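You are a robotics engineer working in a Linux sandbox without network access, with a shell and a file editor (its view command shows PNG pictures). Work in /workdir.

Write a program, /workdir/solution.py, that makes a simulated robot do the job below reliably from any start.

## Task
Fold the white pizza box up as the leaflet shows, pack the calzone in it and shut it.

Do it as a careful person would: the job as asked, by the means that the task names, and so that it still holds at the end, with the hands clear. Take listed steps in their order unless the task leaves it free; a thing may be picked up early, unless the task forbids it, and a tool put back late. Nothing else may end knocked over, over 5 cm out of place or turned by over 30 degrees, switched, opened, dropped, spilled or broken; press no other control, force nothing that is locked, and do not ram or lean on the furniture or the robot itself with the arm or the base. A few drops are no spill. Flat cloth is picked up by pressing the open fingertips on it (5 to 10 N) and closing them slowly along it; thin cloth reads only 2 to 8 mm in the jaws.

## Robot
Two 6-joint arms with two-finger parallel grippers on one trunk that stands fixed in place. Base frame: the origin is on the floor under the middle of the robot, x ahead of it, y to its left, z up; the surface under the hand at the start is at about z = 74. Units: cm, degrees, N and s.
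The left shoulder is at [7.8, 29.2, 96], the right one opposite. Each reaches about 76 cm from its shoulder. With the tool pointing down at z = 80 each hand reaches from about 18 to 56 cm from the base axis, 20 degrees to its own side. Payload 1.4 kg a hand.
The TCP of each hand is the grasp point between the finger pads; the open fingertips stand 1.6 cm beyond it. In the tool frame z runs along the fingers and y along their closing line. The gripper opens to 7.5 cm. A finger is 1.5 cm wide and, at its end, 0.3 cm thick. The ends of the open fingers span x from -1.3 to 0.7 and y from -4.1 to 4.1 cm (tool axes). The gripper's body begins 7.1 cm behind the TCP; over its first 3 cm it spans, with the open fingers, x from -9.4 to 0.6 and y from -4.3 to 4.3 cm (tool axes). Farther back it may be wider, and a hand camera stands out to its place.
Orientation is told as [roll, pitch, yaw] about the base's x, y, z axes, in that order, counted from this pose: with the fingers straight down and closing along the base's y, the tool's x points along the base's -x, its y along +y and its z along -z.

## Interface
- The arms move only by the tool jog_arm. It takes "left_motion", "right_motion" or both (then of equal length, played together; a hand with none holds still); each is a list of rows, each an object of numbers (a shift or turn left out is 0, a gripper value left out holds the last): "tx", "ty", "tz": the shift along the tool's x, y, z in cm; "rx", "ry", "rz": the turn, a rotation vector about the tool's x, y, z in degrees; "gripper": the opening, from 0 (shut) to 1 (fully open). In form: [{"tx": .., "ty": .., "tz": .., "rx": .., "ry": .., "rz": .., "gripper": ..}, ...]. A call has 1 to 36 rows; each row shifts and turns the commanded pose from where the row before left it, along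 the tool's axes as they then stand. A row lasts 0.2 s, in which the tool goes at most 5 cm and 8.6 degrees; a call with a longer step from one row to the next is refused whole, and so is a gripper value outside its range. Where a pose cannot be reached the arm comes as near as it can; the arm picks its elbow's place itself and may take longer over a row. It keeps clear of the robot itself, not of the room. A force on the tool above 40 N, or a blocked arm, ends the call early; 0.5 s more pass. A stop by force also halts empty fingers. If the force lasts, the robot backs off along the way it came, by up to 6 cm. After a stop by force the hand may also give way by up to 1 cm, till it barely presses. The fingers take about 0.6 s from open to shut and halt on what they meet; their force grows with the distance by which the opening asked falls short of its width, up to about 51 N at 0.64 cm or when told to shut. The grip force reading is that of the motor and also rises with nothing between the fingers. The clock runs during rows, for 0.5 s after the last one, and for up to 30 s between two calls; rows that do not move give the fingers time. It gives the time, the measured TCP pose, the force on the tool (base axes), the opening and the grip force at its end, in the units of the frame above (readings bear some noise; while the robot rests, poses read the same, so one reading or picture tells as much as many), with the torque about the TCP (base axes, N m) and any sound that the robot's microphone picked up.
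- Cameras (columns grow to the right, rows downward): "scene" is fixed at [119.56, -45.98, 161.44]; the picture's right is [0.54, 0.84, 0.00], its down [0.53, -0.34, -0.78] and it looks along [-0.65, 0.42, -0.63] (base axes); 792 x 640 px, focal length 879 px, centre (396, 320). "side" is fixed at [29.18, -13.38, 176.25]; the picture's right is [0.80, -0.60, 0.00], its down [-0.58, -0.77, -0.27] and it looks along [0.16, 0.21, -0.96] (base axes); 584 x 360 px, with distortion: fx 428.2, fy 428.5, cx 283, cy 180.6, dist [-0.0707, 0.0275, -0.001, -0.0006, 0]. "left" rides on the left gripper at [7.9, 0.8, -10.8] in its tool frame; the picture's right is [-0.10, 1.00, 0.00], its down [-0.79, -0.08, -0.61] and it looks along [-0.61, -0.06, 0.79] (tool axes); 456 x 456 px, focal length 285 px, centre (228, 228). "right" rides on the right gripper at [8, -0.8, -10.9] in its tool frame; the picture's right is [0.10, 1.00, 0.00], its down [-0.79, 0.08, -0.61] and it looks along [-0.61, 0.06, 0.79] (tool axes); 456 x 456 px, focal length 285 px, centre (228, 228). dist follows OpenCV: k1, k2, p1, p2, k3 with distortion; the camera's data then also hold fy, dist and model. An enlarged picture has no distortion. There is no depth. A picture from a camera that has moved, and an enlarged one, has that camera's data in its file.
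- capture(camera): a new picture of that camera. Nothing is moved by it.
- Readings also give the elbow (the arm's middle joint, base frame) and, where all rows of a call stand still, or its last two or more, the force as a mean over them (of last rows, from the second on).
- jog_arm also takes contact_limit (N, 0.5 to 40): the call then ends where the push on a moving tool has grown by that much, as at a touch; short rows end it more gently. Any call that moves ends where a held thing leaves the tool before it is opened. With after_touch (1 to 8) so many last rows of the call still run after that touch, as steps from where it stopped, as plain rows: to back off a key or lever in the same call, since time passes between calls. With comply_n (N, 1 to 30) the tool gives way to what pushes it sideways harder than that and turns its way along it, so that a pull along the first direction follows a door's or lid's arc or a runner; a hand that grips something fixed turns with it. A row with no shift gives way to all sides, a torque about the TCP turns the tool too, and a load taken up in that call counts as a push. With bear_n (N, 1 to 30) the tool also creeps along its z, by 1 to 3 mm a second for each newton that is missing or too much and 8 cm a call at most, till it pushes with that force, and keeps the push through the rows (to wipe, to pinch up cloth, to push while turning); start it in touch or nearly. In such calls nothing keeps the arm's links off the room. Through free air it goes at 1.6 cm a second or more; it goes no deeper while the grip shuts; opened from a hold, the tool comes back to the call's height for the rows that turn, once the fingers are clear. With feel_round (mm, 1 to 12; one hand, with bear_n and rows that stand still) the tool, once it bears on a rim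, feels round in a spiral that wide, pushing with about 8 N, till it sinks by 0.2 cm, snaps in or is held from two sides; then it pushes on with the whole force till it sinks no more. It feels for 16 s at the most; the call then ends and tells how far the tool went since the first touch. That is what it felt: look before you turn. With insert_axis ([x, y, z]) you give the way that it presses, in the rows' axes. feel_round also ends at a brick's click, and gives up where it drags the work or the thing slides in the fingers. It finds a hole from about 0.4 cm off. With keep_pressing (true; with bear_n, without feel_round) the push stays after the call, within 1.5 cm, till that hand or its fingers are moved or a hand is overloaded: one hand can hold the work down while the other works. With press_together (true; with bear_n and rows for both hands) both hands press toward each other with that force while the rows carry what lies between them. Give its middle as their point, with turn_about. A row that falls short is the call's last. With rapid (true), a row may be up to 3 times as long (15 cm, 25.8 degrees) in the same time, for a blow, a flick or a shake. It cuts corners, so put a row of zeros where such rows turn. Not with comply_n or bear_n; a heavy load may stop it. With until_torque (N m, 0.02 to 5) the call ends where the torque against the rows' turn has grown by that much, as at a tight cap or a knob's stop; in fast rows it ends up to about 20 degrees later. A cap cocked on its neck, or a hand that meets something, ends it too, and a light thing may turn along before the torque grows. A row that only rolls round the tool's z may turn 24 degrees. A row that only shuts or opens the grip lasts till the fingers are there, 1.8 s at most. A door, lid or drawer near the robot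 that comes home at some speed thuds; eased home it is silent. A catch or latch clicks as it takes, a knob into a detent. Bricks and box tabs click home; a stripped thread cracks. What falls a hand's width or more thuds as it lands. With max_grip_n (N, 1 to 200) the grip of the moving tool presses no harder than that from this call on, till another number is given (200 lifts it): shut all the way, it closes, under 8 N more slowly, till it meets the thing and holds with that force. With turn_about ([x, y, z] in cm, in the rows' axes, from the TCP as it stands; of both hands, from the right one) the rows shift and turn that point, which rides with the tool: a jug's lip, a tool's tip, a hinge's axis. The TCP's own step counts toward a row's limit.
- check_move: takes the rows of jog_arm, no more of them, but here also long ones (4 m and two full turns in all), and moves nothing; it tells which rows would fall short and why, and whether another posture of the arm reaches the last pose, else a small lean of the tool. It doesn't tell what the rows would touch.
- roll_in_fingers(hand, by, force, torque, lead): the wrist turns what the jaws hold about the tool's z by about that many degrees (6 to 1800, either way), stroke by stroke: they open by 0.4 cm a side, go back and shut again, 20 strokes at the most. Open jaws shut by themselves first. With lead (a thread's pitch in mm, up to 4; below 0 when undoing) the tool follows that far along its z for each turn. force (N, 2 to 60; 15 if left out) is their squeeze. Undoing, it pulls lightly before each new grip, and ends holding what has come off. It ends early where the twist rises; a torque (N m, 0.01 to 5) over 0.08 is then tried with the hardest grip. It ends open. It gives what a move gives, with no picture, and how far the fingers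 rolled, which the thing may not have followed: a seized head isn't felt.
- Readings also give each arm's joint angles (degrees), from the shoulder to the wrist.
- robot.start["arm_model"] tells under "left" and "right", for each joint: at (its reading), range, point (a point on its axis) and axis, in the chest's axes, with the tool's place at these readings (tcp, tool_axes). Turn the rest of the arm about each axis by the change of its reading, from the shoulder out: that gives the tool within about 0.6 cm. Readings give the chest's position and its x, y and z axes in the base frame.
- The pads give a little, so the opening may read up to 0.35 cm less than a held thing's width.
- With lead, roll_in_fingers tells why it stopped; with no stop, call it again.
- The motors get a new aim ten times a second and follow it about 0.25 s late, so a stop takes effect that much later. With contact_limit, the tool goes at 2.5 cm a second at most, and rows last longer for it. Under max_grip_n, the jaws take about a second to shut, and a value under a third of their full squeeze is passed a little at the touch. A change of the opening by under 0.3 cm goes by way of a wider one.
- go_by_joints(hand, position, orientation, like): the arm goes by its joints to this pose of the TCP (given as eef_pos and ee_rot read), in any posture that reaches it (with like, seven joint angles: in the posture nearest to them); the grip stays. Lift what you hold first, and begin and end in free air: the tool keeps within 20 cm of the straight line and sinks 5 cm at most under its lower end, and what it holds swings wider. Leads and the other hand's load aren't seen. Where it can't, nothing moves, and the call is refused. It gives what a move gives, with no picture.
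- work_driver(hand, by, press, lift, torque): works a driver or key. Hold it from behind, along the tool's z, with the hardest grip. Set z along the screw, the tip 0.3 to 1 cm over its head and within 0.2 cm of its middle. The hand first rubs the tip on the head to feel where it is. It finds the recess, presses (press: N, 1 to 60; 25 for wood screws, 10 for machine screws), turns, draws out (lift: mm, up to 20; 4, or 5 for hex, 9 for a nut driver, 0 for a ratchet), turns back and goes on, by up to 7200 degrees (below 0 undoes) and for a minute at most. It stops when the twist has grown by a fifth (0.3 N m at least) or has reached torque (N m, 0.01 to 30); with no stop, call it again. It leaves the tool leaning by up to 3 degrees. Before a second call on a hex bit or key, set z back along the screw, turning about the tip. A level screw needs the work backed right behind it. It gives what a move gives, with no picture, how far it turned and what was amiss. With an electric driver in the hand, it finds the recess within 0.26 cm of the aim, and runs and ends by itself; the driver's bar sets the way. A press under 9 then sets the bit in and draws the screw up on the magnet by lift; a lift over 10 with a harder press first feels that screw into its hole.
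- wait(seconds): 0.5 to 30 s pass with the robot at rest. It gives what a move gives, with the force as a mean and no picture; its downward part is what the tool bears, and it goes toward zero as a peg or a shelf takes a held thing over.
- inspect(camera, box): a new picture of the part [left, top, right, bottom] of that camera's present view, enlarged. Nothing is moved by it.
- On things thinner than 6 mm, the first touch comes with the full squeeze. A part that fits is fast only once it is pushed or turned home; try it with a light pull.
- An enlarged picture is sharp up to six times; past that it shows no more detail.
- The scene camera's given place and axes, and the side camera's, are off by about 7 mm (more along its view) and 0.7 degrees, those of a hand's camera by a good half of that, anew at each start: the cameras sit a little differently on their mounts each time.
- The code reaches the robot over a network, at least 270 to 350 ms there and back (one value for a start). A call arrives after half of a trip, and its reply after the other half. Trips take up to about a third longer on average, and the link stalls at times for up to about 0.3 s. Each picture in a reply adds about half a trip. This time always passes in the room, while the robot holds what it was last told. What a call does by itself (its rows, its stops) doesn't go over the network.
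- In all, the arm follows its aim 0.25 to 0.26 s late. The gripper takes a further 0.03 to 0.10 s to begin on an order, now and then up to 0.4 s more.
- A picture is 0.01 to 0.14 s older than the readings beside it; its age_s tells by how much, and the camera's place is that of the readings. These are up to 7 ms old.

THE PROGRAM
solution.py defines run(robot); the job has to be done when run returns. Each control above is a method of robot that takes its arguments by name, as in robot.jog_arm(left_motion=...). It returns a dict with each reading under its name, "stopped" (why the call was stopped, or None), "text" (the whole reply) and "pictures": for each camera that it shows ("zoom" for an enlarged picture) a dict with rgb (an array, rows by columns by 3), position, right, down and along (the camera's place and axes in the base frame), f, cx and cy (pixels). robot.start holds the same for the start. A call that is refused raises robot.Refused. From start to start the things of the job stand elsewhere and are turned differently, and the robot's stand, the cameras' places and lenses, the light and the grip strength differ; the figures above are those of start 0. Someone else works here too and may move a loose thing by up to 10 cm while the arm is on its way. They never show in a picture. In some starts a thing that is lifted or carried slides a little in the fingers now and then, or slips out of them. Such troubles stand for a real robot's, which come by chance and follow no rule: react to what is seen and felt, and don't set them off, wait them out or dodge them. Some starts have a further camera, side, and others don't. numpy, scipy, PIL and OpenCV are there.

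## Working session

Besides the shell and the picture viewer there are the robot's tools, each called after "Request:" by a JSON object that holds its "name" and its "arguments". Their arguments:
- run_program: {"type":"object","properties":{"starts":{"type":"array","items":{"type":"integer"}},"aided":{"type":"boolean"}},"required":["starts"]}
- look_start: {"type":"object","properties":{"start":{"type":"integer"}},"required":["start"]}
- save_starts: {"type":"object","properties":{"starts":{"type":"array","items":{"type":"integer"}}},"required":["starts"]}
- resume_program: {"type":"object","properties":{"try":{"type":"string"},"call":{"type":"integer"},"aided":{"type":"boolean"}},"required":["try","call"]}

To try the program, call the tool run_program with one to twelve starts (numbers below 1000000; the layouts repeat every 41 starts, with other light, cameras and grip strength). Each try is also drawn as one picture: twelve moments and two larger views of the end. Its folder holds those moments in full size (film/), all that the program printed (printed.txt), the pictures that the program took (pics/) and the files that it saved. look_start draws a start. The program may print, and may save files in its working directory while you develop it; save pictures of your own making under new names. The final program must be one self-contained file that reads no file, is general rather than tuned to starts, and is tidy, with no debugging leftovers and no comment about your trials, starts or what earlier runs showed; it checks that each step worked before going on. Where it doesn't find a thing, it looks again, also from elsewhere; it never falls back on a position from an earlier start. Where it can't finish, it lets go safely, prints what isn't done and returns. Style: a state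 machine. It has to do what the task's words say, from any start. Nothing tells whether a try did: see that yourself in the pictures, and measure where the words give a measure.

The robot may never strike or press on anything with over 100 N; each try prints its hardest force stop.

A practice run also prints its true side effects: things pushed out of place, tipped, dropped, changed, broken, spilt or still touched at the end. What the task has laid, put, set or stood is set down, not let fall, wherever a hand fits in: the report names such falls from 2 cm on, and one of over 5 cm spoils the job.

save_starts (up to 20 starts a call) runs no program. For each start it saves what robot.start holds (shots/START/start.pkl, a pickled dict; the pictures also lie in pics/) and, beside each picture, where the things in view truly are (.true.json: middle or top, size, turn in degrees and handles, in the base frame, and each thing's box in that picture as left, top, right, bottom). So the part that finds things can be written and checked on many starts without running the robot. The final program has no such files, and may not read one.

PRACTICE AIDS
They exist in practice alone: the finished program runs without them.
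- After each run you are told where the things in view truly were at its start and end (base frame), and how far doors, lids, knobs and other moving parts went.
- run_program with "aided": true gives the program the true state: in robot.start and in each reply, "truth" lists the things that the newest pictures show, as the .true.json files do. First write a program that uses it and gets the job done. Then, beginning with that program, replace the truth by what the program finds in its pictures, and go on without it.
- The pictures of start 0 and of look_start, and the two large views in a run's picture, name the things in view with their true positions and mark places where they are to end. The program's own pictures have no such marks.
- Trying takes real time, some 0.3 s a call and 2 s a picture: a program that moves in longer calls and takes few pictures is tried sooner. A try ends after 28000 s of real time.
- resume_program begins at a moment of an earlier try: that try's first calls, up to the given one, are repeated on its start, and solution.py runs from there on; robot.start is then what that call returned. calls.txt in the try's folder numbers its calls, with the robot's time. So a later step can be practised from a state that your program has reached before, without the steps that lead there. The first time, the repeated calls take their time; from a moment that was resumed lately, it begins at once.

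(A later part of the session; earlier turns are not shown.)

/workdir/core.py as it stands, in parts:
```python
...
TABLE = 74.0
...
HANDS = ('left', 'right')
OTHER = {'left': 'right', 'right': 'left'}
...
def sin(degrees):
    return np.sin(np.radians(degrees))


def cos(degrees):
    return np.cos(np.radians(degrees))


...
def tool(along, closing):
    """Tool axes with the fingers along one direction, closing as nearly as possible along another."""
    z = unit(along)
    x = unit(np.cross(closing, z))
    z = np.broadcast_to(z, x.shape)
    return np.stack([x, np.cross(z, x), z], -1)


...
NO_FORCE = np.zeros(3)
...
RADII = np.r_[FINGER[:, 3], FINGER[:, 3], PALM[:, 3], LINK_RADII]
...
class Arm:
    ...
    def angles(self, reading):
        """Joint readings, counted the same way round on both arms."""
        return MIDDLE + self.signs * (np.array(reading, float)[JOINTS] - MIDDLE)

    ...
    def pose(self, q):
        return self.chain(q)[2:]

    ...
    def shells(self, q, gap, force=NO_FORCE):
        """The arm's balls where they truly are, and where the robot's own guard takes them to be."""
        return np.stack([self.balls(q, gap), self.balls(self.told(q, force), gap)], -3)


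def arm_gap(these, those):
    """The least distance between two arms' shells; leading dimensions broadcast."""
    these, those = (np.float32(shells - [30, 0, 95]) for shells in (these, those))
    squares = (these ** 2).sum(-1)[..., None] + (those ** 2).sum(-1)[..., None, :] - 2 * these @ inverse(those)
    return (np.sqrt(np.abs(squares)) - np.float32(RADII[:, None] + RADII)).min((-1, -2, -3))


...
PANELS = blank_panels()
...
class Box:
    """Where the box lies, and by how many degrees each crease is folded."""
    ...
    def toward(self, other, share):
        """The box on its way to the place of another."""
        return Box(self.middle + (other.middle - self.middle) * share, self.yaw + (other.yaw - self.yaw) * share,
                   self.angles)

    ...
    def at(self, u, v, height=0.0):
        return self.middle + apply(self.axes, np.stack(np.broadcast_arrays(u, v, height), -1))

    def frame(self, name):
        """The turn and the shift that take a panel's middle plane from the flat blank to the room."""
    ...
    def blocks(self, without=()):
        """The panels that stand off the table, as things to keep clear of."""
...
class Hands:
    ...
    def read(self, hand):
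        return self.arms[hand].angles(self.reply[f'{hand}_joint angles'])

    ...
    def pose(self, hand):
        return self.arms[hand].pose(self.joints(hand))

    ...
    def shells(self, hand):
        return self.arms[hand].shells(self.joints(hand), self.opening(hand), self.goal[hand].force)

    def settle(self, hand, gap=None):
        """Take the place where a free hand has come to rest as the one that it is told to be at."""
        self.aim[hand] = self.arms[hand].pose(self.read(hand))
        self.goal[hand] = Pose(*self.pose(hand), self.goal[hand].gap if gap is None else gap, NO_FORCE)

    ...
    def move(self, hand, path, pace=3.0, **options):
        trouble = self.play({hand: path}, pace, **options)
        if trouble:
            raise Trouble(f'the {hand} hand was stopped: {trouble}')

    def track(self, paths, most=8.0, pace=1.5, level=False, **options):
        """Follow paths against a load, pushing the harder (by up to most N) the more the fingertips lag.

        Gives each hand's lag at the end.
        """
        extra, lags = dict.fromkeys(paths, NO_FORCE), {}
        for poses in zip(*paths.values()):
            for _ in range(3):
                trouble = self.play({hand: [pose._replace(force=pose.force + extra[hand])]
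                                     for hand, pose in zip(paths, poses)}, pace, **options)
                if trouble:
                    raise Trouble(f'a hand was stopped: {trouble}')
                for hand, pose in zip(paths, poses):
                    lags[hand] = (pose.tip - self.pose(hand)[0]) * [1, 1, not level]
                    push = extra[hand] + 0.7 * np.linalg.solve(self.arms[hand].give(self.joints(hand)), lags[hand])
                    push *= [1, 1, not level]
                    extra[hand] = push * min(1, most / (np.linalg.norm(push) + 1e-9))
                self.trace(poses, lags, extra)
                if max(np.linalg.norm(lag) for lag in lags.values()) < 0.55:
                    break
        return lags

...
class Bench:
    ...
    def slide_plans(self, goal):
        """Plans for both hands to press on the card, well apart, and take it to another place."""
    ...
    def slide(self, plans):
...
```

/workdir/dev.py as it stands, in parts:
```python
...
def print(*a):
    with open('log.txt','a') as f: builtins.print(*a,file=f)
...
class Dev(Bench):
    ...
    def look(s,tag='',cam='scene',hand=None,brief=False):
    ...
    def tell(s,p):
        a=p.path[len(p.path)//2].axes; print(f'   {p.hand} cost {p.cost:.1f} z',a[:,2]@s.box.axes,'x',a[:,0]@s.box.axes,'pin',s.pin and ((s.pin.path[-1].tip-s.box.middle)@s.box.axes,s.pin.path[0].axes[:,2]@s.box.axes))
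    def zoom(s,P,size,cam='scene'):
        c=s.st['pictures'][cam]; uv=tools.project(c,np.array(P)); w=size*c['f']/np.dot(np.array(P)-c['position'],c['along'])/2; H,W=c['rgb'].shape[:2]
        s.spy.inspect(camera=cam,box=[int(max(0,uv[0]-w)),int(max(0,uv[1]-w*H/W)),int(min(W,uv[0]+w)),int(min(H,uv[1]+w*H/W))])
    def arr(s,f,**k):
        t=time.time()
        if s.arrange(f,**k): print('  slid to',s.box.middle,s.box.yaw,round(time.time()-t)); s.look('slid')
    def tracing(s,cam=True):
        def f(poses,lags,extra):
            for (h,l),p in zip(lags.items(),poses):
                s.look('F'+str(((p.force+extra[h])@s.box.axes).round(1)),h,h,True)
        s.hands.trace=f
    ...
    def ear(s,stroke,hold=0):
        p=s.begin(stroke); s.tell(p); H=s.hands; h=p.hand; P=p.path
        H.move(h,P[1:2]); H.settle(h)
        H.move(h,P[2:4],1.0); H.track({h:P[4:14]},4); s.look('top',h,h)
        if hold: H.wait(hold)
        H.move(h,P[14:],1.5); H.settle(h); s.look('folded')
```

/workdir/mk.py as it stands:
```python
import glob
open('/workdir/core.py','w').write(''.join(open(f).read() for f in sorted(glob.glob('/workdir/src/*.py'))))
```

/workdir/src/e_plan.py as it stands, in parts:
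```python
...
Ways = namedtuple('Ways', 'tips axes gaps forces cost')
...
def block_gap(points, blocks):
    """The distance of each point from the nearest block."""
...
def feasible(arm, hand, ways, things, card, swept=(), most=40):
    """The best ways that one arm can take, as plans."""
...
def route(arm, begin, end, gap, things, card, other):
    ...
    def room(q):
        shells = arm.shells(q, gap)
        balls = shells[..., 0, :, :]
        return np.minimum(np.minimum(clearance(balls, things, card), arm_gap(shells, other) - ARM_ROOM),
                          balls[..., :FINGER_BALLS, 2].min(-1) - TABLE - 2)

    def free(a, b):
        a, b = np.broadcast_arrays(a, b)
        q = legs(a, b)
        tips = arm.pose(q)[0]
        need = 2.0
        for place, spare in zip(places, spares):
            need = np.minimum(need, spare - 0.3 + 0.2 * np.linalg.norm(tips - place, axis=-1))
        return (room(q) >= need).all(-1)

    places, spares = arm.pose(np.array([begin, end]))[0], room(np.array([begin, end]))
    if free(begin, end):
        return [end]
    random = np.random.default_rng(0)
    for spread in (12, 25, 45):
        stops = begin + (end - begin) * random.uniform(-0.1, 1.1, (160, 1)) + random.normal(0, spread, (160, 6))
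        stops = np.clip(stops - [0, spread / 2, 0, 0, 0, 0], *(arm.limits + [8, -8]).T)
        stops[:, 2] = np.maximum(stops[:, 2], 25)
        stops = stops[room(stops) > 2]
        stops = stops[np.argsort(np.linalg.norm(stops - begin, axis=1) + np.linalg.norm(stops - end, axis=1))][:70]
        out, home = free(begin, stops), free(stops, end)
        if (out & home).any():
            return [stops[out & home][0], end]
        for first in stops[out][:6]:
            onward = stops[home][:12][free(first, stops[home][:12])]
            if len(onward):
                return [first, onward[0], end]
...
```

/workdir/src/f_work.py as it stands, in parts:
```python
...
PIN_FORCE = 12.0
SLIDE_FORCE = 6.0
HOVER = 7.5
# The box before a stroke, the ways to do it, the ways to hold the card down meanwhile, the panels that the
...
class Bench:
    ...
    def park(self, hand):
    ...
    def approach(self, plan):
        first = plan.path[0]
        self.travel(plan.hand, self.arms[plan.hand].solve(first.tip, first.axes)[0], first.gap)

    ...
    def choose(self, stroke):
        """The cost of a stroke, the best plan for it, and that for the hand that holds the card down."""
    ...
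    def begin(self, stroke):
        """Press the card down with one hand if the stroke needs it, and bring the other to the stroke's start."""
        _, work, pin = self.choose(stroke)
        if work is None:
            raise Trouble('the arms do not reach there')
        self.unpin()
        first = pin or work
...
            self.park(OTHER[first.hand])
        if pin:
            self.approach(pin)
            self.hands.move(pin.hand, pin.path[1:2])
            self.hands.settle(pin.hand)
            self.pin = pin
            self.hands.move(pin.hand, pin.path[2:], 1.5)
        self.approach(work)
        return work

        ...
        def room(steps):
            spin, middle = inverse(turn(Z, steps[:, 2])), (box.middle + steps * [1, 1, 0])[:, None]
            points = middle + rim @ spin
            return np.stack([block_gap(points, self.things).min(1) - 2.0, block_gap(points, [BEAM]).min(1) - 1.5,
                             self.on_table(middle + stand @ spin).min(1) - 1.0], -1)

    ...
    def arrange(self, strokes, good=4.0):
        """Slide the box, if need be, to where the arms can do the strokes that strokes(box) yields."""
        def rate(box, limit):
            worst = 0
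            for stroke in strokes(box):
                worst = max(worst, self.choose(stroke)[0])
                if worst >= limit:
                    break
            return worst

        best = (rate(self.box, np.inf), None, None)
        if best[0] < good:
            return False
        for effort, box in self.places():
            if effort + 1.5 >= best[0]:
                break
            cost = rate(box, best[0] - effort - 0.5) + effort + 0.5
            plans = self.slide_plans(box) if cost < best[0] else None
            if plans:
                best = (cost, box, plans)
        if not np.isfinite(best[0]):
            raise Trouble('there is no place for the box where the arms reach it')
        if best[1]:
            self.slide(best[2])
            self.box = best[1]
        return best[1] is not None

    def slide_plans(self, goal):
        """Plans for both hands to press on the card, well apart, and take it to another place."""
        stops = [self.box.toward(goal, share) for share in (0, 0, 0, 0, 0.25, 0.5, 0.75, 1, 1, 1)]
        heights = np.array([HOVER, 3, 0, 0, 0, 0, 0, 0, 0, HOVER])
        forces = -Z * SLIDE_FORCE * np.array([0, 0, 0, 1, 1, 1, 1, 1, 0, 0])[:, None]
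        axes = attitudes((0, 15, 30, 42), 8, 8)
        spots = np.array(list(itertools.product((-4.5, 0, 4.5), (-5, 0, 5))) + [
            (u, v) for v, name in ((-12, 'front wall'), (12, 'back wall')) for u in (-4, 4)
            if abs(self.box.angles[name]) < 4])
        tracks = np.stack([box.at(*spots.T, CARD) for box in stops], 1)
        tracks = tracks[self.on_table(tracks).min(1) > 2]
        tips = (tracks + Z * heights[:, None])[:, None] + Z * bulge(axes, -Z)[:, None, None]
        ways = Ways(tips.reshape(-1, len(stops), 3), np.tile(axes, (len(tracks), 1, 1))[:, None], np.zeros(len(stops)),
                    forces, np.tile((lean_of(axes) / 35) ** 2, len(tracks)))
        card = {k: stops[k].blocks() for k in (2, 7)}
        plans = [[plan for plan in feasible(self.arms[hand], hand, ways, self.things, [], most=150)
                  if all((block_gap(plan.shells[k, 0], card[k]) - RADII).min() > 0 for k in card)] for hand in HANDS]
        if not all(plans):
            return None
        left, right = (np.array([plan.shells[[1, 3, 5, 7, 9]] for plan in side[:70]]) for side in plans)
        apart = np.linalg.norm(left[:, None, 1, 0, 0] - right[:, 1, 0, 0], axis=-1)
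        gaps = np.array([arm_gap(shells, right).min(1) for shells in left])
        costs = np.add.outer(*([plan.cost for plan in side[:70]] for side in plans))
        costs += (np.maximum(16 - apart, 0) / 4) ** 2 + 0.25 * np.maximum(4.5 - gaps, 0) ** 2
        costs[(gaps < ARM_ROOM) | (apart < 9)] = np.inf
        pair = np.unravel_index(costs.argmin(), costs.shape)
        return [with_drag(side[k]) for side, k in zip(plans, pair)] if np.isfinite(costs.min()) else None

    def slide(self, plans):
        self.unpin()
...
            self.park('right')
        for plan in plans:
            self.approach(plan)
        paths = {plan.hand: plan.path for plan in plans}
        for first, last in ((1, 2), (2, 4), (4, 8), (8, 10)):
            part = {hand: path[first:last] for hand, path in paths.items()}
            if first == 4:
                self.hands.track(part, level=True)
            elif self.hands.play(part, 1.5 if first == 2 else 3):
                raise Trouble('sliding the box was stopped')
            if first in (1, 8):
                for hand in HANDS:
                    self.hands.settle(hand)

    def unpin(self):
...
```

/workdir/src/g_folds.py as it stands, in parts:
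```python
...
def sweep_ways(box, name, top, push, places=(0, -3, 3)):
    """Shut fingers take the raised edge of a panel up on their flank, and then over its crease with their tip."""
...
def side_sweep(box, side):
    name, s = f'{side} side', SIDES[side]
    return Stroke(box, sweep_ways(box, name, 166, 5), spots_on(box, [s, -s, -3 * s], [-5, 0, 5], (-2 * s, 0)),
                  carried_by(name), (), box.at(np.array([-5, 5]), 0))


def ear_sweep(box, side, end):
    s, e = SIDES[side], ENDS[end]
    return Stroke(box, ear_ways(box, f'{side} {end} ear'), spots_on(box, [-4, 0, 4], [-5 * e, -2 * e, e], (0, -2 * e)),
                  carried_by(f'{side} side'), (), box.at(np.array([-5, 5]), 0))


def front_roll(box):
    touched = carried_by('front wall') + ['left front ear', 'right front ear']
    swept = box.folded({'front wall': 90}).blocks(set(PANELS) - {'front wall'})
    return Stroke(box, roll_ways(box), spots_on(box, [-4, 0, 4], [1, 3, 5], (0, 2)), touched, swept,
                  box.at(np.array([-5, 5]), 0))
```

Request:
{"name": "run_program", "arguments": {"starts": [22,63,104], "aided": true}}

```text
start 22: the program ran to its end; ended at 42 s after 10 calls; force stops 0; side effects: none; picture: runs/037_start22/film.png
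truly, at the start (base frame, cm): white pizza box middle [38.5, 2.6, 74.1], turned 48.0 degrees; calzone middle [62.6, -18.0, 76.7], turned -144.0 degrees; white pizza box inside top [38.4, 2.7, 74.3], turned 48.0 degrees; white pizza box back wall middle [29.8, 10.5, 74.1], turned to -0.0 degrees (shut 90.0, open 0.0); white pizza box right back ear middle [37.4, 18.9, 74.1], turned to 0.0 degrees (shut 90.0, open 0.0); white pizza box lid middle [21.4, 18.1, 74.1], turned to 0.0 degrees (shut 90.0, open 0.0); white pizza box right lid wing middle [28.1, 26.0, 74.1], turned to 0.0 degrees (shut 90.0, open 0.0); white pizza box left back ear middle [22.2, 2.1, 74.1], turned to 0.0 degrees (shut 90.0, open 0.0); white pizza box right side middle [46.1, 11.0, 74.1], turned to 0.0 degrees (shut 90.0, open 0.0); white pizza box left lid wing middle [14.2, 10.7, 74.1], turned to 0.0 degrees (shut 90.0, open 0.0); white pizza box left side middle [30.9, -5.8, 74.1], turned to 0.0 degrees (shut 90.0, open 0.0); white pizza box left front ear middle [39.6, -13.7, 74.1], turned to -0.0 degrees (shut 90.0, open 0.0); white pizza box lid flap middle [13.4, 25.4, 74.1], turned to 0.0 degrees (shut 90.0, open 0.0); white pizza box front wall middle [47.3, -5.4, 74.1], turned to -0.0 degrees (shut 90.0, open 0.0); white pizza box right front ear middle [54.8, 3.1, 74.1], turned to -0.0 degrees (shut 90.0, open 0.0); white pizza box wall top middle [49.5, -7.4, 74.1], turned to -0.0 degrees (shut 90.0, open 0.0)
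truly, at the end (base frame, cm): white pizza box middle [38.5, 2.6, 74.1], turned 48.0 degrees; calzone middle [62.6, -18.0, 76.7], turned -144.0 degrees; white pizza box inside top [38.4, 2.7, 74.3], turned 48.0 degrees; white pizza box back wall middle [29.8, 10.5, 74.1], turned to -0.0 degrees (shut 90.0, open 0.0); white pizza box right back ear middle [37.4, 18.9, 74.1], turned to 0.0 degrees (shut 90.0, open 0.0); white pizza box lid middle [21.4, 18.1, 74.1], turned to 0.0 degrees (shut 90.0, open 0.0); white pizza box right lid wing middle [28.1, 26.0, 74.1], turned to 0.0 degrees (shut 90.0, open 0.0); white pizza box left back ear middle [22.2, 2.1, 74.1], turned to 0.0 degrees (shut 90.0, open 0.0); white pizza box right side middle [46.1, 11.0, 74.1], turned to 0.0 degrees (shut 90.0, open 0.0); white pizza box left lid wing middle [14.2, 10.7, 74.1], turned to 0.0 degrees (shut 90.0, open 0.0); white pizza box left side middle [30.9, -5.8, 74.1], turned to 0.0 degrees (shut 90.0, open 0.0); white pizza box left front ear middle [39.6, -13.7, 74.1], turned to -0.0 degrees (shut 90.0, open 0.0); white pizza box lid flap middle [13.4, 25.4, 74.1], turned to 0.0 degrees (shut 90.0, open 0.0); white pizza box front wall middle [47.3, -5.4, 74.1], turned to -0.0 degrees (shut 90.0, open 0.0); white pizza box right front ear middle [54.8, 3.1, 74.1], turned to -0.0 degrees (shut 90.0, open 0.0); white pizza box wall top middle [49.5, -7.4, 74.1], turned to -0.0 degrees (shut 90.0, open 0.0)
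truly, parts that move: white pizza box back wall turns from 90 (shut) to 0 (open) degrees: -0 at the start, -0 to -0 on the way, -0 at the end; white pizza box right back ear turns from 90 (shut) to 0 (open) degrees: 0 at the start, 0 to 0 on the way, 0 at the end; white pizza box lid turns from 90 (shut) to 0 (open) degrees: 0 at the start, 0 to 0 on the way, 0 at the end; white pizza box right lid wing turns from 90 (shut) to 0 (open) degrees: 0 at the start, 0 to 0 on the way, 0 at the end; white pizza box left back ear turns from 90 (shut) to 0 (open) degrees: 0 at the start, 0 to 0 on the way, 0 at the end; white pizza box right side turns from 90 (shut) to 0 (open) degrees: 0 at the start, 0 to 0 on the way, 0 at the end; white pizza box left lid wing turns from 90 (shut) to 0 (open) degrees: 0 at the start, 0 to 0 on the way, 0 at the end; white pizza box left side turns from 90 (shut) to 0 (open) degrees: 0 at the start, 0 to 0 on the way, 0 at the end

start 63: the program ran to its end; ended at 43 s after 10 calls; force stops 0; side effects: none; picture: runs/037_start63/film.png
truly, at the start (base frame, cm): white pizza box middle [38.5, 2.6, 74.1], turned 48.0 degrees; calzone middle [62.6, -18.0, 76.7], turned -144.0 degrees; white pizza box inside top [38.4, 2.7, 74.3], turned 48.0 degrees; white pizza box back wall middle [29.8, 10.5, 74.1], turned to -0.0 degrees (shut 90.0, open 0.0); white pizza box left front ear middle [39.6, -13.7, 74.1], turned to -0.0 degrees (shut 90.0, open 0.0); white pizza box right back ear middle [37.4, 18.9, 74.1], turned to 0.0 degrees (shut 90.0, open 0.0); white pizza box lid middle [21.4, 18.1, 74.1], turned to 0.0 degrees (shut 90.0, open 0.0); white pizza box left back ear middle [22.2, 2.1, 74.1], turned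 to 0.0 degrees (shut 90.0, open 0.0); white pizza box right lid wing middle [28.1, 26.0, 74.1], turned to 0.0 degrees (shut 90.0, open 0.0); white pizza box right side middle [46.1, 11.0, 74.1], turned to 0.0 degrees (shut 90.0, open 0.0); white pizza box left side middle [30.9, -5.8, 74.1], turned to 0.0 degrees (shut 90.0, open 0.0); white pizza box left lid wing middle [14.2, 10.7, 74.1], turned to 0.0 degrees (shut 90.0, open 0.0); white pizza box wall top middle [49.5, -7.4, 74.1], turned to -0.0 degrees (shut 90.0, open 0.0); white pizza box front wall middle [47.3, -5.4, 74.1], turned to -0.0 degrees (shut 90.0, open 0.0); white pizza box inner wall middle [51.7, -9.3, 74.1], turned to -0.0 degrees (shut 90.0, open 0.0); white pizza box lid flap middle [13.4, 25.4, 74.1], turned to 0.0 degrees (shut 90.0, open 0.0)
truly, at the end (base frame, cm): white pizza box middle [38.5, 2.6, 74.1], turned 48.0 degrees; calzone middle [62.6, -18.0, 76.7], turned -144.0 degrees; white pizza box inside top [38.4, 2.7, 74.3], turned 48.0 degrees; white pizza box back wall middle [29.8, 10.5, 74.1], turned to -0.0 degrees (shut 90.0, open 0.0); white pizza box left front ear middle [39.6, -13.7, 74.1], turned to -0.0 degrees (shut 90.0, open 0.0); white pizza box right back ear middle [37.4, 18.9, 74.1], turned to 0.0 degrees (shut 90.0, open 0.0); white pizza box lid middle [21.4, 18.1, 74.1], turned to 0.0 degrees (shut 90.0, open 0.0); white pizza box left back ear middle [22.2, 2.1, 74.1], turned to 0.0 degrees (shut 90.0, open 0.0); white pizza box right lid wing middle [28.1, 26.0, 74.1], turned to 0.0 degrees (shut 90.0, open 0.0); white pizza box right side middle [46.1, 11.0, 74.1], turned to 0.0 degrees (shut 90.0, open 0.0); white pizza box left side middle [30.9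, -5.8, 74.1], turned to 0.0 degrees (shut 90.0, open 0.0); white pizza box left lid wing middle [14.2, 10.7, 74.1], turned to 0.0 degrees (shut 90.0, open 0.0); white pizza box wall top middle [49.5, -7.4, 74.1], turned to -0.0 degrees (shut 90.0, open 0.0); white pizza box front wall middle [47.3, -5.4, 74.1], turned to -0.0 degrees (shut 90.0, open 0.0); white pizza box inner wall middle [51.7, -9.3, 74.1], turned to -0.0 degrees (shut 90.0, open 0.0); white pizza box lid flap middle [13.4, 25.4, 74.1], turned to 0.0 degrees (shut 90.0, open 0.0)
truly, parts that move: white pizza box back wall turns from 90 (shut) to 0 (open) degrees: -0 at the start, -0 to -0 on the way, -0 at the end; white pizza box left front ear turns from 90 (shut) to 0 (open) degrees: -0 at the start, -0 to -0 on the way, -0 at the end; white pizza box right back ear turns from 90 (shut) to 0 (open) degrees: 0 at the start, 0 to 0 on the way, 0 at the end; white pizza box lid turns from 90 (shut) to 0 (open) degrees: 0 at the start, 0 to 0 on the way, 0 at the end; white pizza box left back ear turns from 90 (shut) to 0 (open) degrees: 0 at the start, 0 to 0 on the way, 0 at the end; white pizza box right lid wing turns from 90 (shut) to 0 (open) degrees: 0 at the start, 0 to 0 on the way, 0 at the end; white pizza box right side turns from 90 (shut) to 0 (open) degrees: 0 at the start, 0 to 0 on the way, 0 at the end; white pizza box left side turns from 90 (shut) to 0 (open) degrees: 0 at the start, 0 to 0 on the way, 0 at the end

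start 104: the program ran to its end; ended at 42 s after 10 calls; force stops 0; side effects: none; picture: runs/037_start104/film.png
truly, at the start (base frame, cm): white pizza box middle [38.5, 2.6, 74.1], turned 48.0 degrees; calzone middle [62.6, -18.0, 76.7], turned -144.0 degrees; white pizza box inside top [38.4, 2.7, 74.3], turned 48.0 degrees; white pizza box back wall middle [29.8, 10.5, 74.1], turned to -0.0 degrees (shut 90.0, open 0.0); white pizza box right back ear middle [37.4, 18.9, 74.1], turned to 0.0 degrees (shut 90.0, open 0.0); white pizza box left back ear middle [22.2, 2.1, 74.1], turned to 0.0 degrees (shut 90.0, open 0.0); white pizza box lid middle [21.4, 18.1, 74.1], turned to 0.0 degrees (shut 90.0, open 0.0); white pizza box left side middle [30.9, -5.8, 74.1], turned to 0.0 degrees (shut 90.0, open 0.0); white pizza box right side middle [46.1, 11.0, 74.1], turned to 0.0 degrees (shut 90.0, open 0.0); white pizza box left front ear middle [39.6, -13.7, 74.1], turned to -0.0 degrees (shut 90.0, open 0.0); white pizza box right lid wing middle [28.1, 26.0, 74.1], turned to 0.0 degrees (shut 90.0, open 0.0); white pizza box left lid wing middle [14.2, 10.7, 74.1], turned to 0.0 degrees (shut 90.0, open 0.0); white pizza box front wall middle [47.3, -5.4, 74.1], turned to -0.0 degrees (shut 90.0, open 0.0); white pizza box lid flap middle [13.4, 25.4, 74.1], turned to 0.0 degrees (shut 90.0, open 0.0); white pizza box right front ear middle [54.8, 3.1, 74.1], turned to -0.0 degrees (shut 90.0, open 0.0); white pizza box wall top middle [49.5, -7.4, 74.1], turned to -0.0 degrees (shut 90.0, open 0.0)
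truly, at the end (base frame, cm): white pizza box middle [38.5, 2.6, 74.1], turned 48.0 degrees; calzone middle [62.6, -18.0, 76.7], turned -144.0 degrees; white pizza box inside top [38.4, 2.7, 74.3], turned 48.0 degrees; white pizza box back wall middle [29.8, 10.5, 74.1], turned to -0.0 degrees (shut 90.0, open 0.0); white pizza box right back ear middle [37.4, 18.9, 74.1], turned to 0.0 degrees (shut 90.0, open 0.0); white pizza box left back ear middle [22.2, 2.1, 74.1], turned to 0.0 degrees (shut 90.0, open 0.0); white pizza box lid middle [21.4, 18.1, 74.1], turned to 0.0 degrees (shut 90.0, open 0.0); white pizza box left side middle [30.9, -5.8, 74.1], turned to 0.0 degrees (shut 90.0, open 0.0); white pizza box right side middle [46.1, 11.0, 74.1], turned to 0.0 degrees (shut 90.0, open 0.0); white pizza box left front ear middle [39.6, -13.7, 74.1], turned to -0.0 degrees (shut 90.0, open 0.0); white pizza box right lid wing middle [28.1, 26.0, 74.1], turned to 0.0 degrees (shut 90.0, open 0.0); white pizza box left lid wing middle [14.2, 10.7, 74.1], turned to 0.0 degrees (shut 90.0, open 0.0); white pizza box front wall middle [47.3, -5.4, 74.1], turned to -0.0 degrees (shut 90.0, open 0.0); white pizza box lid flap middle [13.4, 25.4, 74.1], turned to 0.0 degrees (shut 90.0, open 0.0); white pizza box right front ear middle [54.8, 3.1, 74.1], turned to -0.0 degrees (shut 90.0, open 0.0); white pizza box wall top middle [49.5, -7.4, 74.1], turned to -0.0 degrees (shut 90.0, open 0.0)
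truly, parts that move: white pizza box back wall turns from 90 (shut) to 0 (open) degrees: -0 at the start, -0 to -0 on the way, -0 at the end; white pizza box right back ear turns from 90 (shut) to 0 (open) degrees: 0 at the start, 0 to 0 on the way, 0 at the end; white pizza box left back ear turns from 90 (shut) to 0 (open) degrees: 0 at the start, 0 to 0 on the way, 0 at the end; white pizza box lid turns from 90 (shut) to 0 (open) degrees: 0 at the start, 0 to 0 on the way, 0 at the end; white pizza box left side turns from 90 (shut) to 0 (open) degrees: 0 at the start, 0 to 0 on the way, 0 at the end; white pizza box right side turns from 90 (shut) to 0 (open) degrees: 0 at the start, 0 to 0 on the way, 0 at the end; white pizza box left front ear turns from 90 (shut) to 0 (open) degrees: -0 at the start, -0 to -0 on the way, -0 at the end; white pizza box right lid wing turns from 90 (shut) to 0 (open) degrees: 0 at the start, 0 to 0 on the way, 0 at the end
```

```bash
cd /workdir && for d in $(ls -d runs/* | tail -3); do cat $d/log.txt; done
```

```text
512.2 546.3 2 ['wait20 14.1', 'jog36 6.6', 'jog36 6.5', 'jog1 1.2', 'jog1 1.0', 'jog1 0.9', 'scene 1.0', 'left 0.8', 'left 0.7', 'zoom 1.2']
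510.5 541.6 2 ['wait20 13.8', 'jog36 6.4', 'jog36 4.9', 'jog1 0.9', 'jog1 0.7', 'jog1 0.6', 'scene 1.0', 'left 0.8', 'left 0.7', 'zoom 1.3']
512.3 542.0 2 ['wait20 11.2', 'jog36 4.9', 'jog36 6.2', 'jog1 1.3', 'jog1 0.9', 'jog1 0.9', 'scene 1.2', 'left 0.8', 'left 0.8', 'zoom 1.5']
```

```bash
cd /workdir && cat > solution.py <<'E'
import sys; sys.path.insert(0,'/workdir')
from dev import *
def run(robot):
    b=Dev(robot,base=203); H=b.hands
    try:
        goal=Box((36.4,6.9),70.8,b.box.angles)
        for goal in (goal,Box((38,3),45,b.box.angles)):
            plans=b.slide_plans(goal)
            for p in plans: print(p.hand,(p.path[2].tip-b.box.middle)@b.box.axes,p.path[2].axes[:,2])
            def f(poses,lags,extra):
                b.look(); print('     ',[(((H.pose(h)[0]-b.box.middle)@b.box.axes).round(1).tolist(),lags[h].round(1).tolist()[:2],(p.force+extra[h]).round(0).tolist(),np.round(H.reply[h+'_contact_force']).tolist()) for h,p in zip(lags,poses)])
            H.trace=f
            b.slide(plans); b.look('slid')
    except Trouble as e: print('TROUBLE',e)
E
```

```text
(no output)
```

Request:
{"name": "resume_program", "arguments": {"try": "036_start22", "call": 203, "aided": true}}

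```text
start 22: the program ran to its end; ended at 512 s after 48 calls; force stops 0; side effects: none; picture: runs/038_start22/film.png
truly, at the start (base frame, cm): white pizza box middle [38.5, 2.6, 74.1], turned 48.0 degrees; calzone middle [62.6, -18.0, 76.7], turned -144.0 degrees; white pizza box inside top [38.4, 2.7, 74.3], turned 48.0 degrees; white pizza box back wall middle [29.8, 10.5, 74.1], turned to -0.0 degrees (shut 90.0, open 0.0); white pizza box right back ear middle [37.4, 18.9, 74.1], turned to 0.0 degrees (shut 90.0, open 0.0); white pizza box lid middle [21.4, 18.1, 74.1], turned to 0.0 degrees (shut 90.0, open 0.0); white pizza box right lid wing middle [28.1, 26.0, 74.1], turned to 0.0 degrees (shut 90.0, open 0.0); white pizza box left back ear middle [22.2, 2.1, 74.1], turned to 0.0 degrees (shut 90.0, open 0.0); white pizza box right side middle [46.1, 11.0, 74.1], turned to 0.0 degrees (shut 90.0, open 0.0); white pizza box left lid wing middle [14.2, 10.7, 74.1], turned to 0.0 degrees (shut 90.0, open 0.0); white pizza box left side middle [30.9, -5.8, 74.1], turned to 0.0 degrees (shut 90.0, open 0.0); white pizza box left front ear middle [39.6, -13.7, 74.1], turned to -0.0 degrees (shut 90.0, open 0.0); white pizza box lid flap middle [13.4, 25.4, 74.1], turned to 0.0 degrees (shut 90.0, open 0.0); white pizza box front wall middle [47.3, -5.4, 74.1], turned to -0.0 degrees (shut 90.0, open 0.0); white pizza box right front ear middle [54.8, 3.1, 74.1], turned to -0.0 degrees (shut 90.0, open 0.0); white pizza box wall top middle [49.5, -7.4, 74.1], turned to -0.0 degrees (shut 90.0, open 0.0)
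truly, at the end (base frame, cm): white pizza box middle [37.8, 3.4, 74.2], turned 47.0 degrees; calzone middle [62.6, -18.0, 76.7], turned -144.0 degrees; white pizza box inside top [37.7, 3.5, 74.3], turned 47.0 degrees; white pizza box right back ear middle [35.8, 13.7, 77.2], turned to 95.8 degrees (shut 90.0, open 0.0); white pizza box left front ear middle [40.0, -6.9, 77.1], turned to 93.3 degrees (shut 90.0, open 0.0); white pizza box back wall middle [29.2, 11.5, 74.1], turned to 0.0 degrees (shut 90.0, open 0.0); white pizza box front wall middle [46.4, -4.7, 74.1], turned to -0.0 degrees (shut 90.0, open 0.0); white pizza box wall top middle [48.6, -6.7, 74.2], turned to 3.3 degrees (shut 90.0, open 0.0); white pizza box inner wall middle [50.5, -8.5, 75.5], turned to 26.2 degrees (shut 90.0, open 0.0); white pizza box right side middle [44.0, 10.0, 76.8], turned to 81.4 degrees (shut 90.0, open 0.0); white pizza box left side middle [31.7, -3.1, 76.8], turned to 84.5 degrees (shut 90.0, open 0.0); white pizza box lid middle [20.9, 19.2, 74.1], turned to -0.0 degrees (shut 90.0, open 0.0); white pizza box right lid wing middle [27.7, 27.0, 74.2], turned to 0.1 degrees (shut 90.0, open 0.0); white pizza box left back ear middle [22.4, 3.0, 76.6], turned to -43.1 degrees (shut 90.0, open 0.0); white pizza box right front ear middle [53.3, 3.4, 76.5], turned to -31.6 degrees (shut 90.0, open 0.0); white pizza box left lid wing middle [13.7, 12.0, 74.2], turned to 0.2 degrees (shut 90.0, open 0.0)
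truly, parts that move: white pizza box back wall turns from 90 (shut) to 0 (open) degrees: -0 at the start, -0.2 to 0.9 on the way, 0 at the end; white pizza box right back ear turns from 90 (shut) to 0 (open) degrees: 0 at the start, -76.2 to 160.7 on the way, 95.8 at the end; white pizza box lid turns from 90 (shut) to 0 (open) degrees: 0 at the start, -0.2 to 0.2 on the way, -0 at the end; white pizza box right lid wing turns from 90 (shut) to 0 (open) degrees: 0 at the start, 0 to 0.1 on the way, 0.1 at the end; white pizza box left back ear turns from 90 (shut) to 0 (open) degrees: 0 at the start, -76.2 to 0.2 on the way, -43.1 at the end; white pizza box right side turns from 90 (shut) to 0 (open) degrees: 0 at the start, 0 to 160.2 on the way, 81.4 at the end; white pizza box left lid wing turns from 90 (shut) to 0 (open) degrees: 0 at the start, 0 to 0.2 on the way, 0.2 at the end; white pizza box left side turns from 90 (shut) to 0 (open) degrees: 0 at the start, 0 to 160.2 on the way, 84.5 at the end
```

```bash
cd /workdir; ./lg | cut -c1-190 | sed 's/ wt=.*//'
```

```text
/workdir/runs/038_start22
#204 t460   box(34.8,5.3,49.0,0)
left [4.5 5.  0.3] [ 0.  0. -1.]
right [ -4.   -12.     0.49] [ 0.    0.26 -0.97]
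#211 t474   box(35.2,5.9,51.4,0)
      [([4.4, 6.0, 0.3], [0.5, -0.8], [-2.0, 1.0, -6.0], [2.0, -2.0, 10.0]), ([-3.9, -11.9, 0.1], [0.6, 0.0], [3.0, 2.0, -6.0], [-6.0, -3.0, 5.0])]
#213 t475   box(35.2,5.9,51.9,0)
      [([4.3, 5.8, 0.3], [0.5, -0.6], [-1.0, 0.0, -6.0], [-2.0, 1.0, 10.0]), ([-3.9, -12.0, 0.2], [0.4, 0.0], [4.0, 2.0, -6.0], [1.0, 0.0, 5.0])]
#215 t477   box(35.2,5.9,51.9,0)
      [([4.2, 5.7, 0.3], [0.4, -0.5], [-1.0, -0.0, -6.0], [-0.0, 2.0, 10.0]), ([-3.9, -12.0, 0.2], [0.4, 0.0], [4.0, 2.0, -6.0], [-2.0, -2.0, 5.0])]
#217 t478   box(35.4,6.0,53.0,0)
      [([4.2, 5.7, 0.3], [0.1, -0.3], [-1.0, -1.0, -6.0], [1.0, 0.0, 10.0]), ([-3.0, -12.3, 0.1], [0.5, 0.4], [5.0, 3.0, -6.0], [-9.0, -4.0, 6.0])]
#219 t480   box(35.5,6.0,53.2,0)
      [([4.2, 5.7, 0.4], [0.1, -0.2], [-1.0, -1.0, -6.0], [1.0, 1.0, 9.0]), ([-1.1, -13.4, 0.2], [-1.6, -0.5], [3.0, 2.0, -6.0], [-2.0, -2.0, 2.0])]
#221 t482   box(35.5,6.0,53.2,0)
      [([4.2, 5.7, 0.3], [0.1, -0.3], [-1.0, -2.0, -6.0], [-0.0, 2.0, 9.0]), ([-0.7, -13.8, 0.0], [-2.1, -0.6], [-0.0, 0.0, -6.0], [5.0, 2.0, 1.0])]
#223 t483   box(35.5,6.0,53.2,0)
      [([4.2, 5.7, 0.3], [-0.1, -0.1], [-1.0, -2.0, -6.0], [4.0, 1.0, 8.0]), ([-0.7, -13.7, -0.0], [-0.8, 0.6], [-1.0, 1.0, -6.0], [-0.0, -2.0, 5.0])]
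#225 t485   box(35.5,6.0,53.2,0)
      [([4.1, 5.7, 0.3], [-0.1, -0.1], [-2.0, -2.0, -6.0], [3.0, 1.0, 9.0]), ([-0.7, -13.6, 0.0], [-0.7, 0.6], [-2.0, 2.0, -6.0], [-0.0, -3.0, 5.0])]
#227 t487   box(35.4,6.0,53.2,0)
      [([4.2, 5.6, 0.3], [-0.0, -0.1], [-2.0, -3.0, -6.0], [1.0, 1.0, 8.0]), ([-0.7, -13.6, -0.0], [-0.6, 0.5], [-2.0, 3.0, -6.0], [0.0, -4.0, 5.0])]
#229 t488   box(35.4,6.0,53.4,0)
      [([4.2, 5.6, 0.4], [-0.2, 0.1], [-2.0, -3.0, -6.0], [3.0, 2.0, 7.0]), ([-0.5, -13.6, -0.0], [0.4, 1.7], [-2.0, 6.0, -6.0], [-2.0, -8.0, 8.0])]
#231 t490   box(35.4,6.1,53.7,0)
      [([4.0, 5.7, 0.3], [-0.0, 0.0], [-2.0, -3.0, -6.0], [0.0, 3.0, 8.0]), ([1.3, -10.6, 0.1], [1.7, -1.7], [-0.0, 3.0, -6.0], [-6.0, -3.0, 4.0])]
#233 t492   box(35.4,6.1,53.7,0)
      [([4.1, 5.7, 0.3], [-0.0, 0.0], [-2.0, -3.0, -6.0], [1.0, 3.0, 8.0]), ([1.3, -11.0, 0.1], [1.4, -1.4], [1.0, 1.0, -6.0], [-5.0, -1.0, 5.0])]
#235 t494 slid  box(35.4,6.0,53.4,0)
left [ 4.  12.   0.3] [ 0.  0. -1.]
right [ -4.  -12.    0.3] [ 0.  0. -1.]
#241 t502   box(35.7,5.7,52.6,0)
      [([4.0, 12.0, 0.3], [0.6, -0.3], [3.0, -2.0, -6.0], [-3.0, 2.0, 8.0]), ([-4.4, -12.2, -0.1], [0.2, -0.1], [1.0, -3.0, -6.0], [2.0, 6.0, 3.0])]
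#243 t504   box(35.8,5.6,52.3,0)
      [([4.0, 11.9, 0.3], [0.3, -0.1], [4.0, -2.0, -6.0], [-5.0, 3.0, 8.0]), ([-4.5, -12.2, -0.1], [0.2, 0.0], [1.0, -3.0, -6.0], [-1.0, 3.0, 6.0])]
#245 t506   box(36.6,4.8,50.3,0)
      [([4.0, 11.7, 0.3], [0.1, 0.0], [4.0, -2.0, -6.0], [-4.0, 1.0, 6.0]), ([-4.5, -12.3, -0.1], [-0.1, 0.2], [1.0, -3.0, -6.0], [4.0, 4.0, 5.0])]
#247 t507   box(37.3,4.0,48.5,0)
      [([4.2, 11.6, 0.3], [-0.1, -0.0], [4.0, -2.0, -6.0], [-5.0, 3.0, 8.0]), ([-4.5, -12.3, -0.1], [-0.1, 0.2], [1.0, -3.0, -6.0], [-2.0, 3.0, 6.0])]
#249 t509   box(37.8,3.4,47.0,0)
      [([4.3, 11.4, 0.3], [-0.1, -0.0], [4.0, -2.0, -6.0], [-4.0, 2.0, 6.0]), ([-4.5, -12.4, -0.1], [-0.2, 0.0], [1.0, -3.0, -6.0], [4.0, 5.0, 5.0])]
#251 t512 slid  box(37.8,3.4,46.8,0)
```

```bash
cd /workdir && python3 - <<'E'
def sub(f,a,b,n=1):
    s=open(f).read(); assert a in s,(f,a); open(f,'w').write(s.replace(a,b,n))
f='src/f_work.py'
sub(f,"SLIDE_FORCE = 6.0\nHOVER = 7.5","SLIDE_FORCE = 9.0\nHOVER = 8.5")
sub(f,"plans = self.slide_plans(box) if","plans = (self.carry_plans(box) or self.slide_plans(box)) if")
sub(f,"            self.slide(best[2])\n","            (self.slide if len(best[2]) > 1 else self.carry)(best[2])\n")
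sub(f,'''    def slide_plans(self, goal):''','''    def carry_plans(self, goal):
        """A plan for one hand to take a standing wall and draw the box to another place by it."""
        stops = [self.box.toward(goal, share) for share in (0, 0, 0, 0.25, 0.5, 0.75, 1, 1, 1)]
        heights = np.array([HOVER - 2.5, 0, 0, 0.4, 0.4, 0.4, 0, 0, HOVER - 2.5])[:, None]
        gaps = np.array([4, 4, 0, 0, 0, 0, 0, 3, 3.0])
        plans = []
        for name in ('left side', 'right side', 'front wall'):
            if abs(self.box.angles[name] - 90) > 22:
                continue
            frames = [box.frame(name) for box in stops]
            hinge, out = PANELS[name].hinge, PANELS[name].out
            along = np.cross(out, Z)
            choices = list(itertools.product((0, -3.5, 3.5), range(-40, 41, 10), (1, -1)))
            tips = [[shift + axes @ (hinge + out * 2.6 + along * place) for axes, shift in frames] + Z * heights
                    for place, _, _ in choices]
            axes = [np.array([axes for axes, _ in frames]) @ tool(along * sin(tilt) - out * cos(tilt), Z * flip)
                    for _, tilt, flip in choices]
            ways = Ways(np.array(tips), np.array(axes), gaps, np.zeros((len(stops), 3)),
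                        np.array([(place / 5) ** 2 + (tilt / 35) ** 2 for place, tilt, _ in choices]))
            card = {k: stops[k].blocks([name, 'wall top', 'inner wall']) for k in (1, 7)}
            plans += [plan for hand in HANDS for plan in feasible(self.arms[hand], hand, ways, self.things, [])
                      if all((block_gap(plan.shells[k, 0], card[k]) - RADII).min() > 0.3 for k in card)]
        return sorted(plans, key=lambda plan: plan.cost)[:1]

    def carry(self, plans):
        plan, = plans
        self.unpin()
        self.make_way(plan)
        self.approach(plan)
        self.hands.move(plan.hand, plan.path[1:2], 2)
        self.hands.move(plan.hand, plan.path[2:3] * 5 + plan.path[3:7], 1.5, max_grip_n=30)
        self.hands.move(plan.hand, plan.path[7:8] * 4 + plan.path[8:], 2)
        self.hands.settle(plan.hand)

    def make_way(self, plan):
        """Park the other arm if it is near the path of this plan."""
        if arm_gap(plan.shells, self.hands.shells(OTHER[plan.hand])).min() < 3:
            self.park(OTHER[plan.hand])

    def slide_plans(self, goal):''')
sub(f,'''        first = pin or work
        if arm_gap(first.shells, self.hands.shells(OTHER[first.hand])).min() < 3:
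            self.park(OTHER[first.hand])
''','''        self.make_way(pin or work)
''')
sub(f,'''        if arm_gap(plans[0].shells[0], self.hands.shells('right')) < 3:
            self.park('right')
''','''        self.make_way(plans[0])
''')
sub('src/g_folds.py',"sweep_ways(box, name, 166, 5)","sweep_ways(box, name, 152, 5)")
sub('src/e_plan.py',"need = 2.0","need = 3.0")
sub('src/e_plan.py',"spare - 0.3 + 0.2 *","spare - 0.3 + 0.3 *")
sub('src/e_plan.py',"room(stops) > 2]","room(stops) > 3]")
sub('src/e_plan.py',"- TABLE - 2)","- TABLE - 1)")
sub('dev.py','''        t=time.time()
        if s.arrange(f,**k): print('  slid to',s.box.middle,s.box.yaw,round(time.time()-t)); s.look('slid')''','''        for _ in range(3):
            t=time.process_time()
            if not s.arrange(f,**k): return
            print('  slid to',s.box.middle,s.box.yaw,round(time.process_time()-t)); s.look('slid')
            if all(np.isfinite(s.choose(k)[0]) for k in f(s.box)): return''')
E
python3 mk.py; cat > solution.py <<'E'
import sys; sys.path.insert(0,'/workdir')
from dev import *
def run(robot):
    b=Dev(robot,base=251); H=b.hands
    try:
        for k in (('right','front'),('left','back')):
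            b.arr(lambda box:[ear_sweep(box,*k)]); b.ear(ear_sweep(b.box,*k),10)
        b.unpin(); b.look('EARS'); b.zoom(b.box.at(0,0,3),40)
        b.arr(lambda box:[front_roll(box)])
        b.look('before roll')
        p=b.begin(front_roll(b.box)); b.tell(p); h=p.hand; P=p.path; b.look('at start'); b.tracing()
        H.move(h,P[1:2]); H.settle(h); H.move(h,P[2:5],1.0); H.track({h:P[5:]},max_grip_n=25); b.zoom(b.box.at(0,-8,3),30)
        H.move(h,[H.goal[h]._replace(gap=0)]*5,max_grip_n=40); b.look('squeezed',h,h)
        H.move(h,[P[-1]._replace(gap=3,force=NO_FORCE)]*3+[P[-1]._replace(gap=3,force=NO_FORCE,tip=P[-1].tip+Z*8)]); H.settle(h); b.look('done'); b.zoom(b.box.at(0,-8,3),30)
        b.unpin()
    except Trouble as e: print('TROUBLE',e)
E
```

```text
(no output)
```

Request:
{"name": "resume_program", "arguments": {"try": "038_start22", "call": 251, "aided": true}}

```text
start 22: the program ran to its end; ended at 603 s after 18 calls; force stops 0; side effects: none; picture: runs/039_start22/film.png
truly, at the start (base frame, cm): white pizza box middle [38.5, 2.6, 74.1], turned 48.0 degrees; calzone middle [62.6, -18.0, 76.7], turned -144.0 degrees; white pizza box inside top [38.4, 2.7, 74.3], turned 48.0 degrees; white pizza box back wall middle [29.8, 10.5, 74.1], turned to -0.0 degrees (shut 90.0, open 0.0); white pizza box right back ear middle [37.4, 18.9, 74.1], turned to 0.0 degrees (shut 90.0, open 0.0); white pizza box lid middle [21.4, 18.1, 74.1], turned to 0.0 degrees (shut 90.0, open 0.0); white pizza box right lid wing middle [28.1, 26.0, 74.1], turned to 0.0 degrees (shut 90.0, open 0.0); white pizza box left back ear middle [22.2, 2.1, 74.1], turned to 0.0 degrees (shut 90.0, open 0.0); white pizza box right side middle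 [46.1, 11.0, 74.1], turned to 0.0 degrees (shut 90.0, open 0.0); white pizza box left lid wing middle [14.2, 10.7, 74.1], turned to 0.0 degrees (shut 90.0, open 0.0); white pizza box left side middle [30.9, -5.8, 74.1], turned to 0.0 degrees (shut 90.0, open 0.0); white pizza box left front ear middle [39.6, -13.7, 74.1], turned to -0.0 degrees (shut 90.0, open 0.0); white pizza box lid flap middle [13.4, 25.4, 74.1], turned to 0.0 degrees (shut 90.0, open 0.0); white pizza box front wall middle [47.3, -5.4, 74.1], turned to -0.0 degrees (shut 90.0, open 0.0); white pizza box right front ear middle [54.8, 3.1, 74.1], turned to -0.0 degrees (shut 90.0, open 0.0); white pizza box wall top middle [49.5, -7.4, 74.1], turned to -0.0 degrees (shut 90.0, open 0.0)
truly, at the end (base frame, cm): white pizza box middle [37.8, 3.8, 74.2], turned 62.0 degrees; calzone middle [62.6, -18.0, 76.7], turned -144.0 degrees; white pizza box inside top [37.6, 3.9, 74.3], turned 62.0 degrees; white pizza box left side middle [33.5, -4.3, 76.8], turned to 79.6 degrees (shut 90.0, open 0.0); white pizza box left back ear middle [22.9, -0.8, 76.4], turned to -40.1 degrees (shut 90.0, open 0.0); white pizza box left front ear middle [42.6, -5.7, 77.3], turned to 93.2 degrees (shut 90.0, open 0.0); white pizza box back wall middle [27.3, 9.3, 74.2], turned to -0.0 degrees (shut 90.0, open 0.0); white pizza box right back ear middle [33.1, 13.2, 77.2], turned to 95.7 degrees (shut 90.0, open 0.0); white pizza box front wall middle [48.3, -1.7, 74.2], turned to 0.0 degrees (shut 90.0, open 0.0); white pizza box right side middle [42.0, 11.8, 76.8], turned to 81.4 degrees (shut 90.0, open 0.0); white pizza box wall top middle [50.9, -3.0, 74.2], turned to 3.2 degrees (shut 90.0, open 0.0); white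 pizza box inner wall middle [53.2, -4.2, 75.5], turned to 26.1 degrees (shut 90.0, open 0.0); white pizza box left lid wing middle [12.2, 5.6, 74.2], turned to 0.1 degrees (shut 90.0, open 0.0); white pizza box lid middle [17.3, 14.5, 74.1], turned to 0.0 degrees (shut 90.0, open 0.0); white pizza box right front ear middle [52.7, 7.9, 76.5], turned to -31.7 degrees (shut 90.0, open 0.0); white pizza box right lid wing middle [21.7, 23.8, 74.2], turned to 0.1 degrees (shut 90.0, open 0.0)
truly, parts that move: white pizza box back wall turns from 90 (shut) to 0 (open) degrees: -0 at the start, -0 to 1.3 on the way, -0 at the end; white pizza box right back ear turns from 90 (shut) to 0 (open) degrees: 0 at the start, 0 to 95.9 on the way, 95.7 at the end; white pizza box lid turns from 90 (shut) to 0 (open) degrees: 0 at the start, -0.1 to 1.2 on the way, 0 at the end; white pizza box right lid wing turns from 90 (shut) to 0 (open) degrees: 0 at the start, 0 to 0.1 on the way, 0.1 at the end; white pizza box left back ear turns from 90 (shut) to 0 (open) degrees: 0 at the start, -43.2 to 0 on the way, -40.1 at the end; white pizza box right side turns from 90 (shut) to 0 (open) degrees: 0 at the start, 0 to 84.7 on the way, 81.4 at the end; white pizza box left lid wing turns from 90 (shut) to 0 (open) degrees: 0 at the start, 0 to 0.2 on the way, 0.1 at the end; white pizza box left side turns from 90 (shut) to 0 (open) degrees: 0 at the start, 0 to 84.5 on the way, 79.6 at the end
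```

```bash
cd /workdir; ./lg | cut -c1-190
```

```text
/workdir/runs/039_start22
#252 t512   box(37.8,3.4,46.8,0) wt=3 iw=26 ls=84 lfe=93 lbe=-43 rs=81 rfe=-32 rbe=96
  slid to [34.8  6.4 74. ] 70.76239102366051 9
#258 t538 slid  box(36.0,6.2,64.4,0) wt=3 iw=26 ls=83 lfe=93 lbe=-43 rs=81 rfe=-32 rbe=96
  slid to [33.   6.2 74. ] 80.41546545596299 19
#263 t568 slid  box(37.1,6.5,66.2,0) wt=3 iw=26 ls=82 lfe=93 lbe=-42 rs=81 rfe=-32 rbe=96
  slid to [34.1  3.5 74. ] 74.22765118863529 20
#269 t602 slid  box(37.8,3.8,62.6,0) wt=3 iw=26 ls=80 lfe=93 lbe=-40 rs=81 rfe=-32 rbe=96
TROUBLE the arms do not reach there
```

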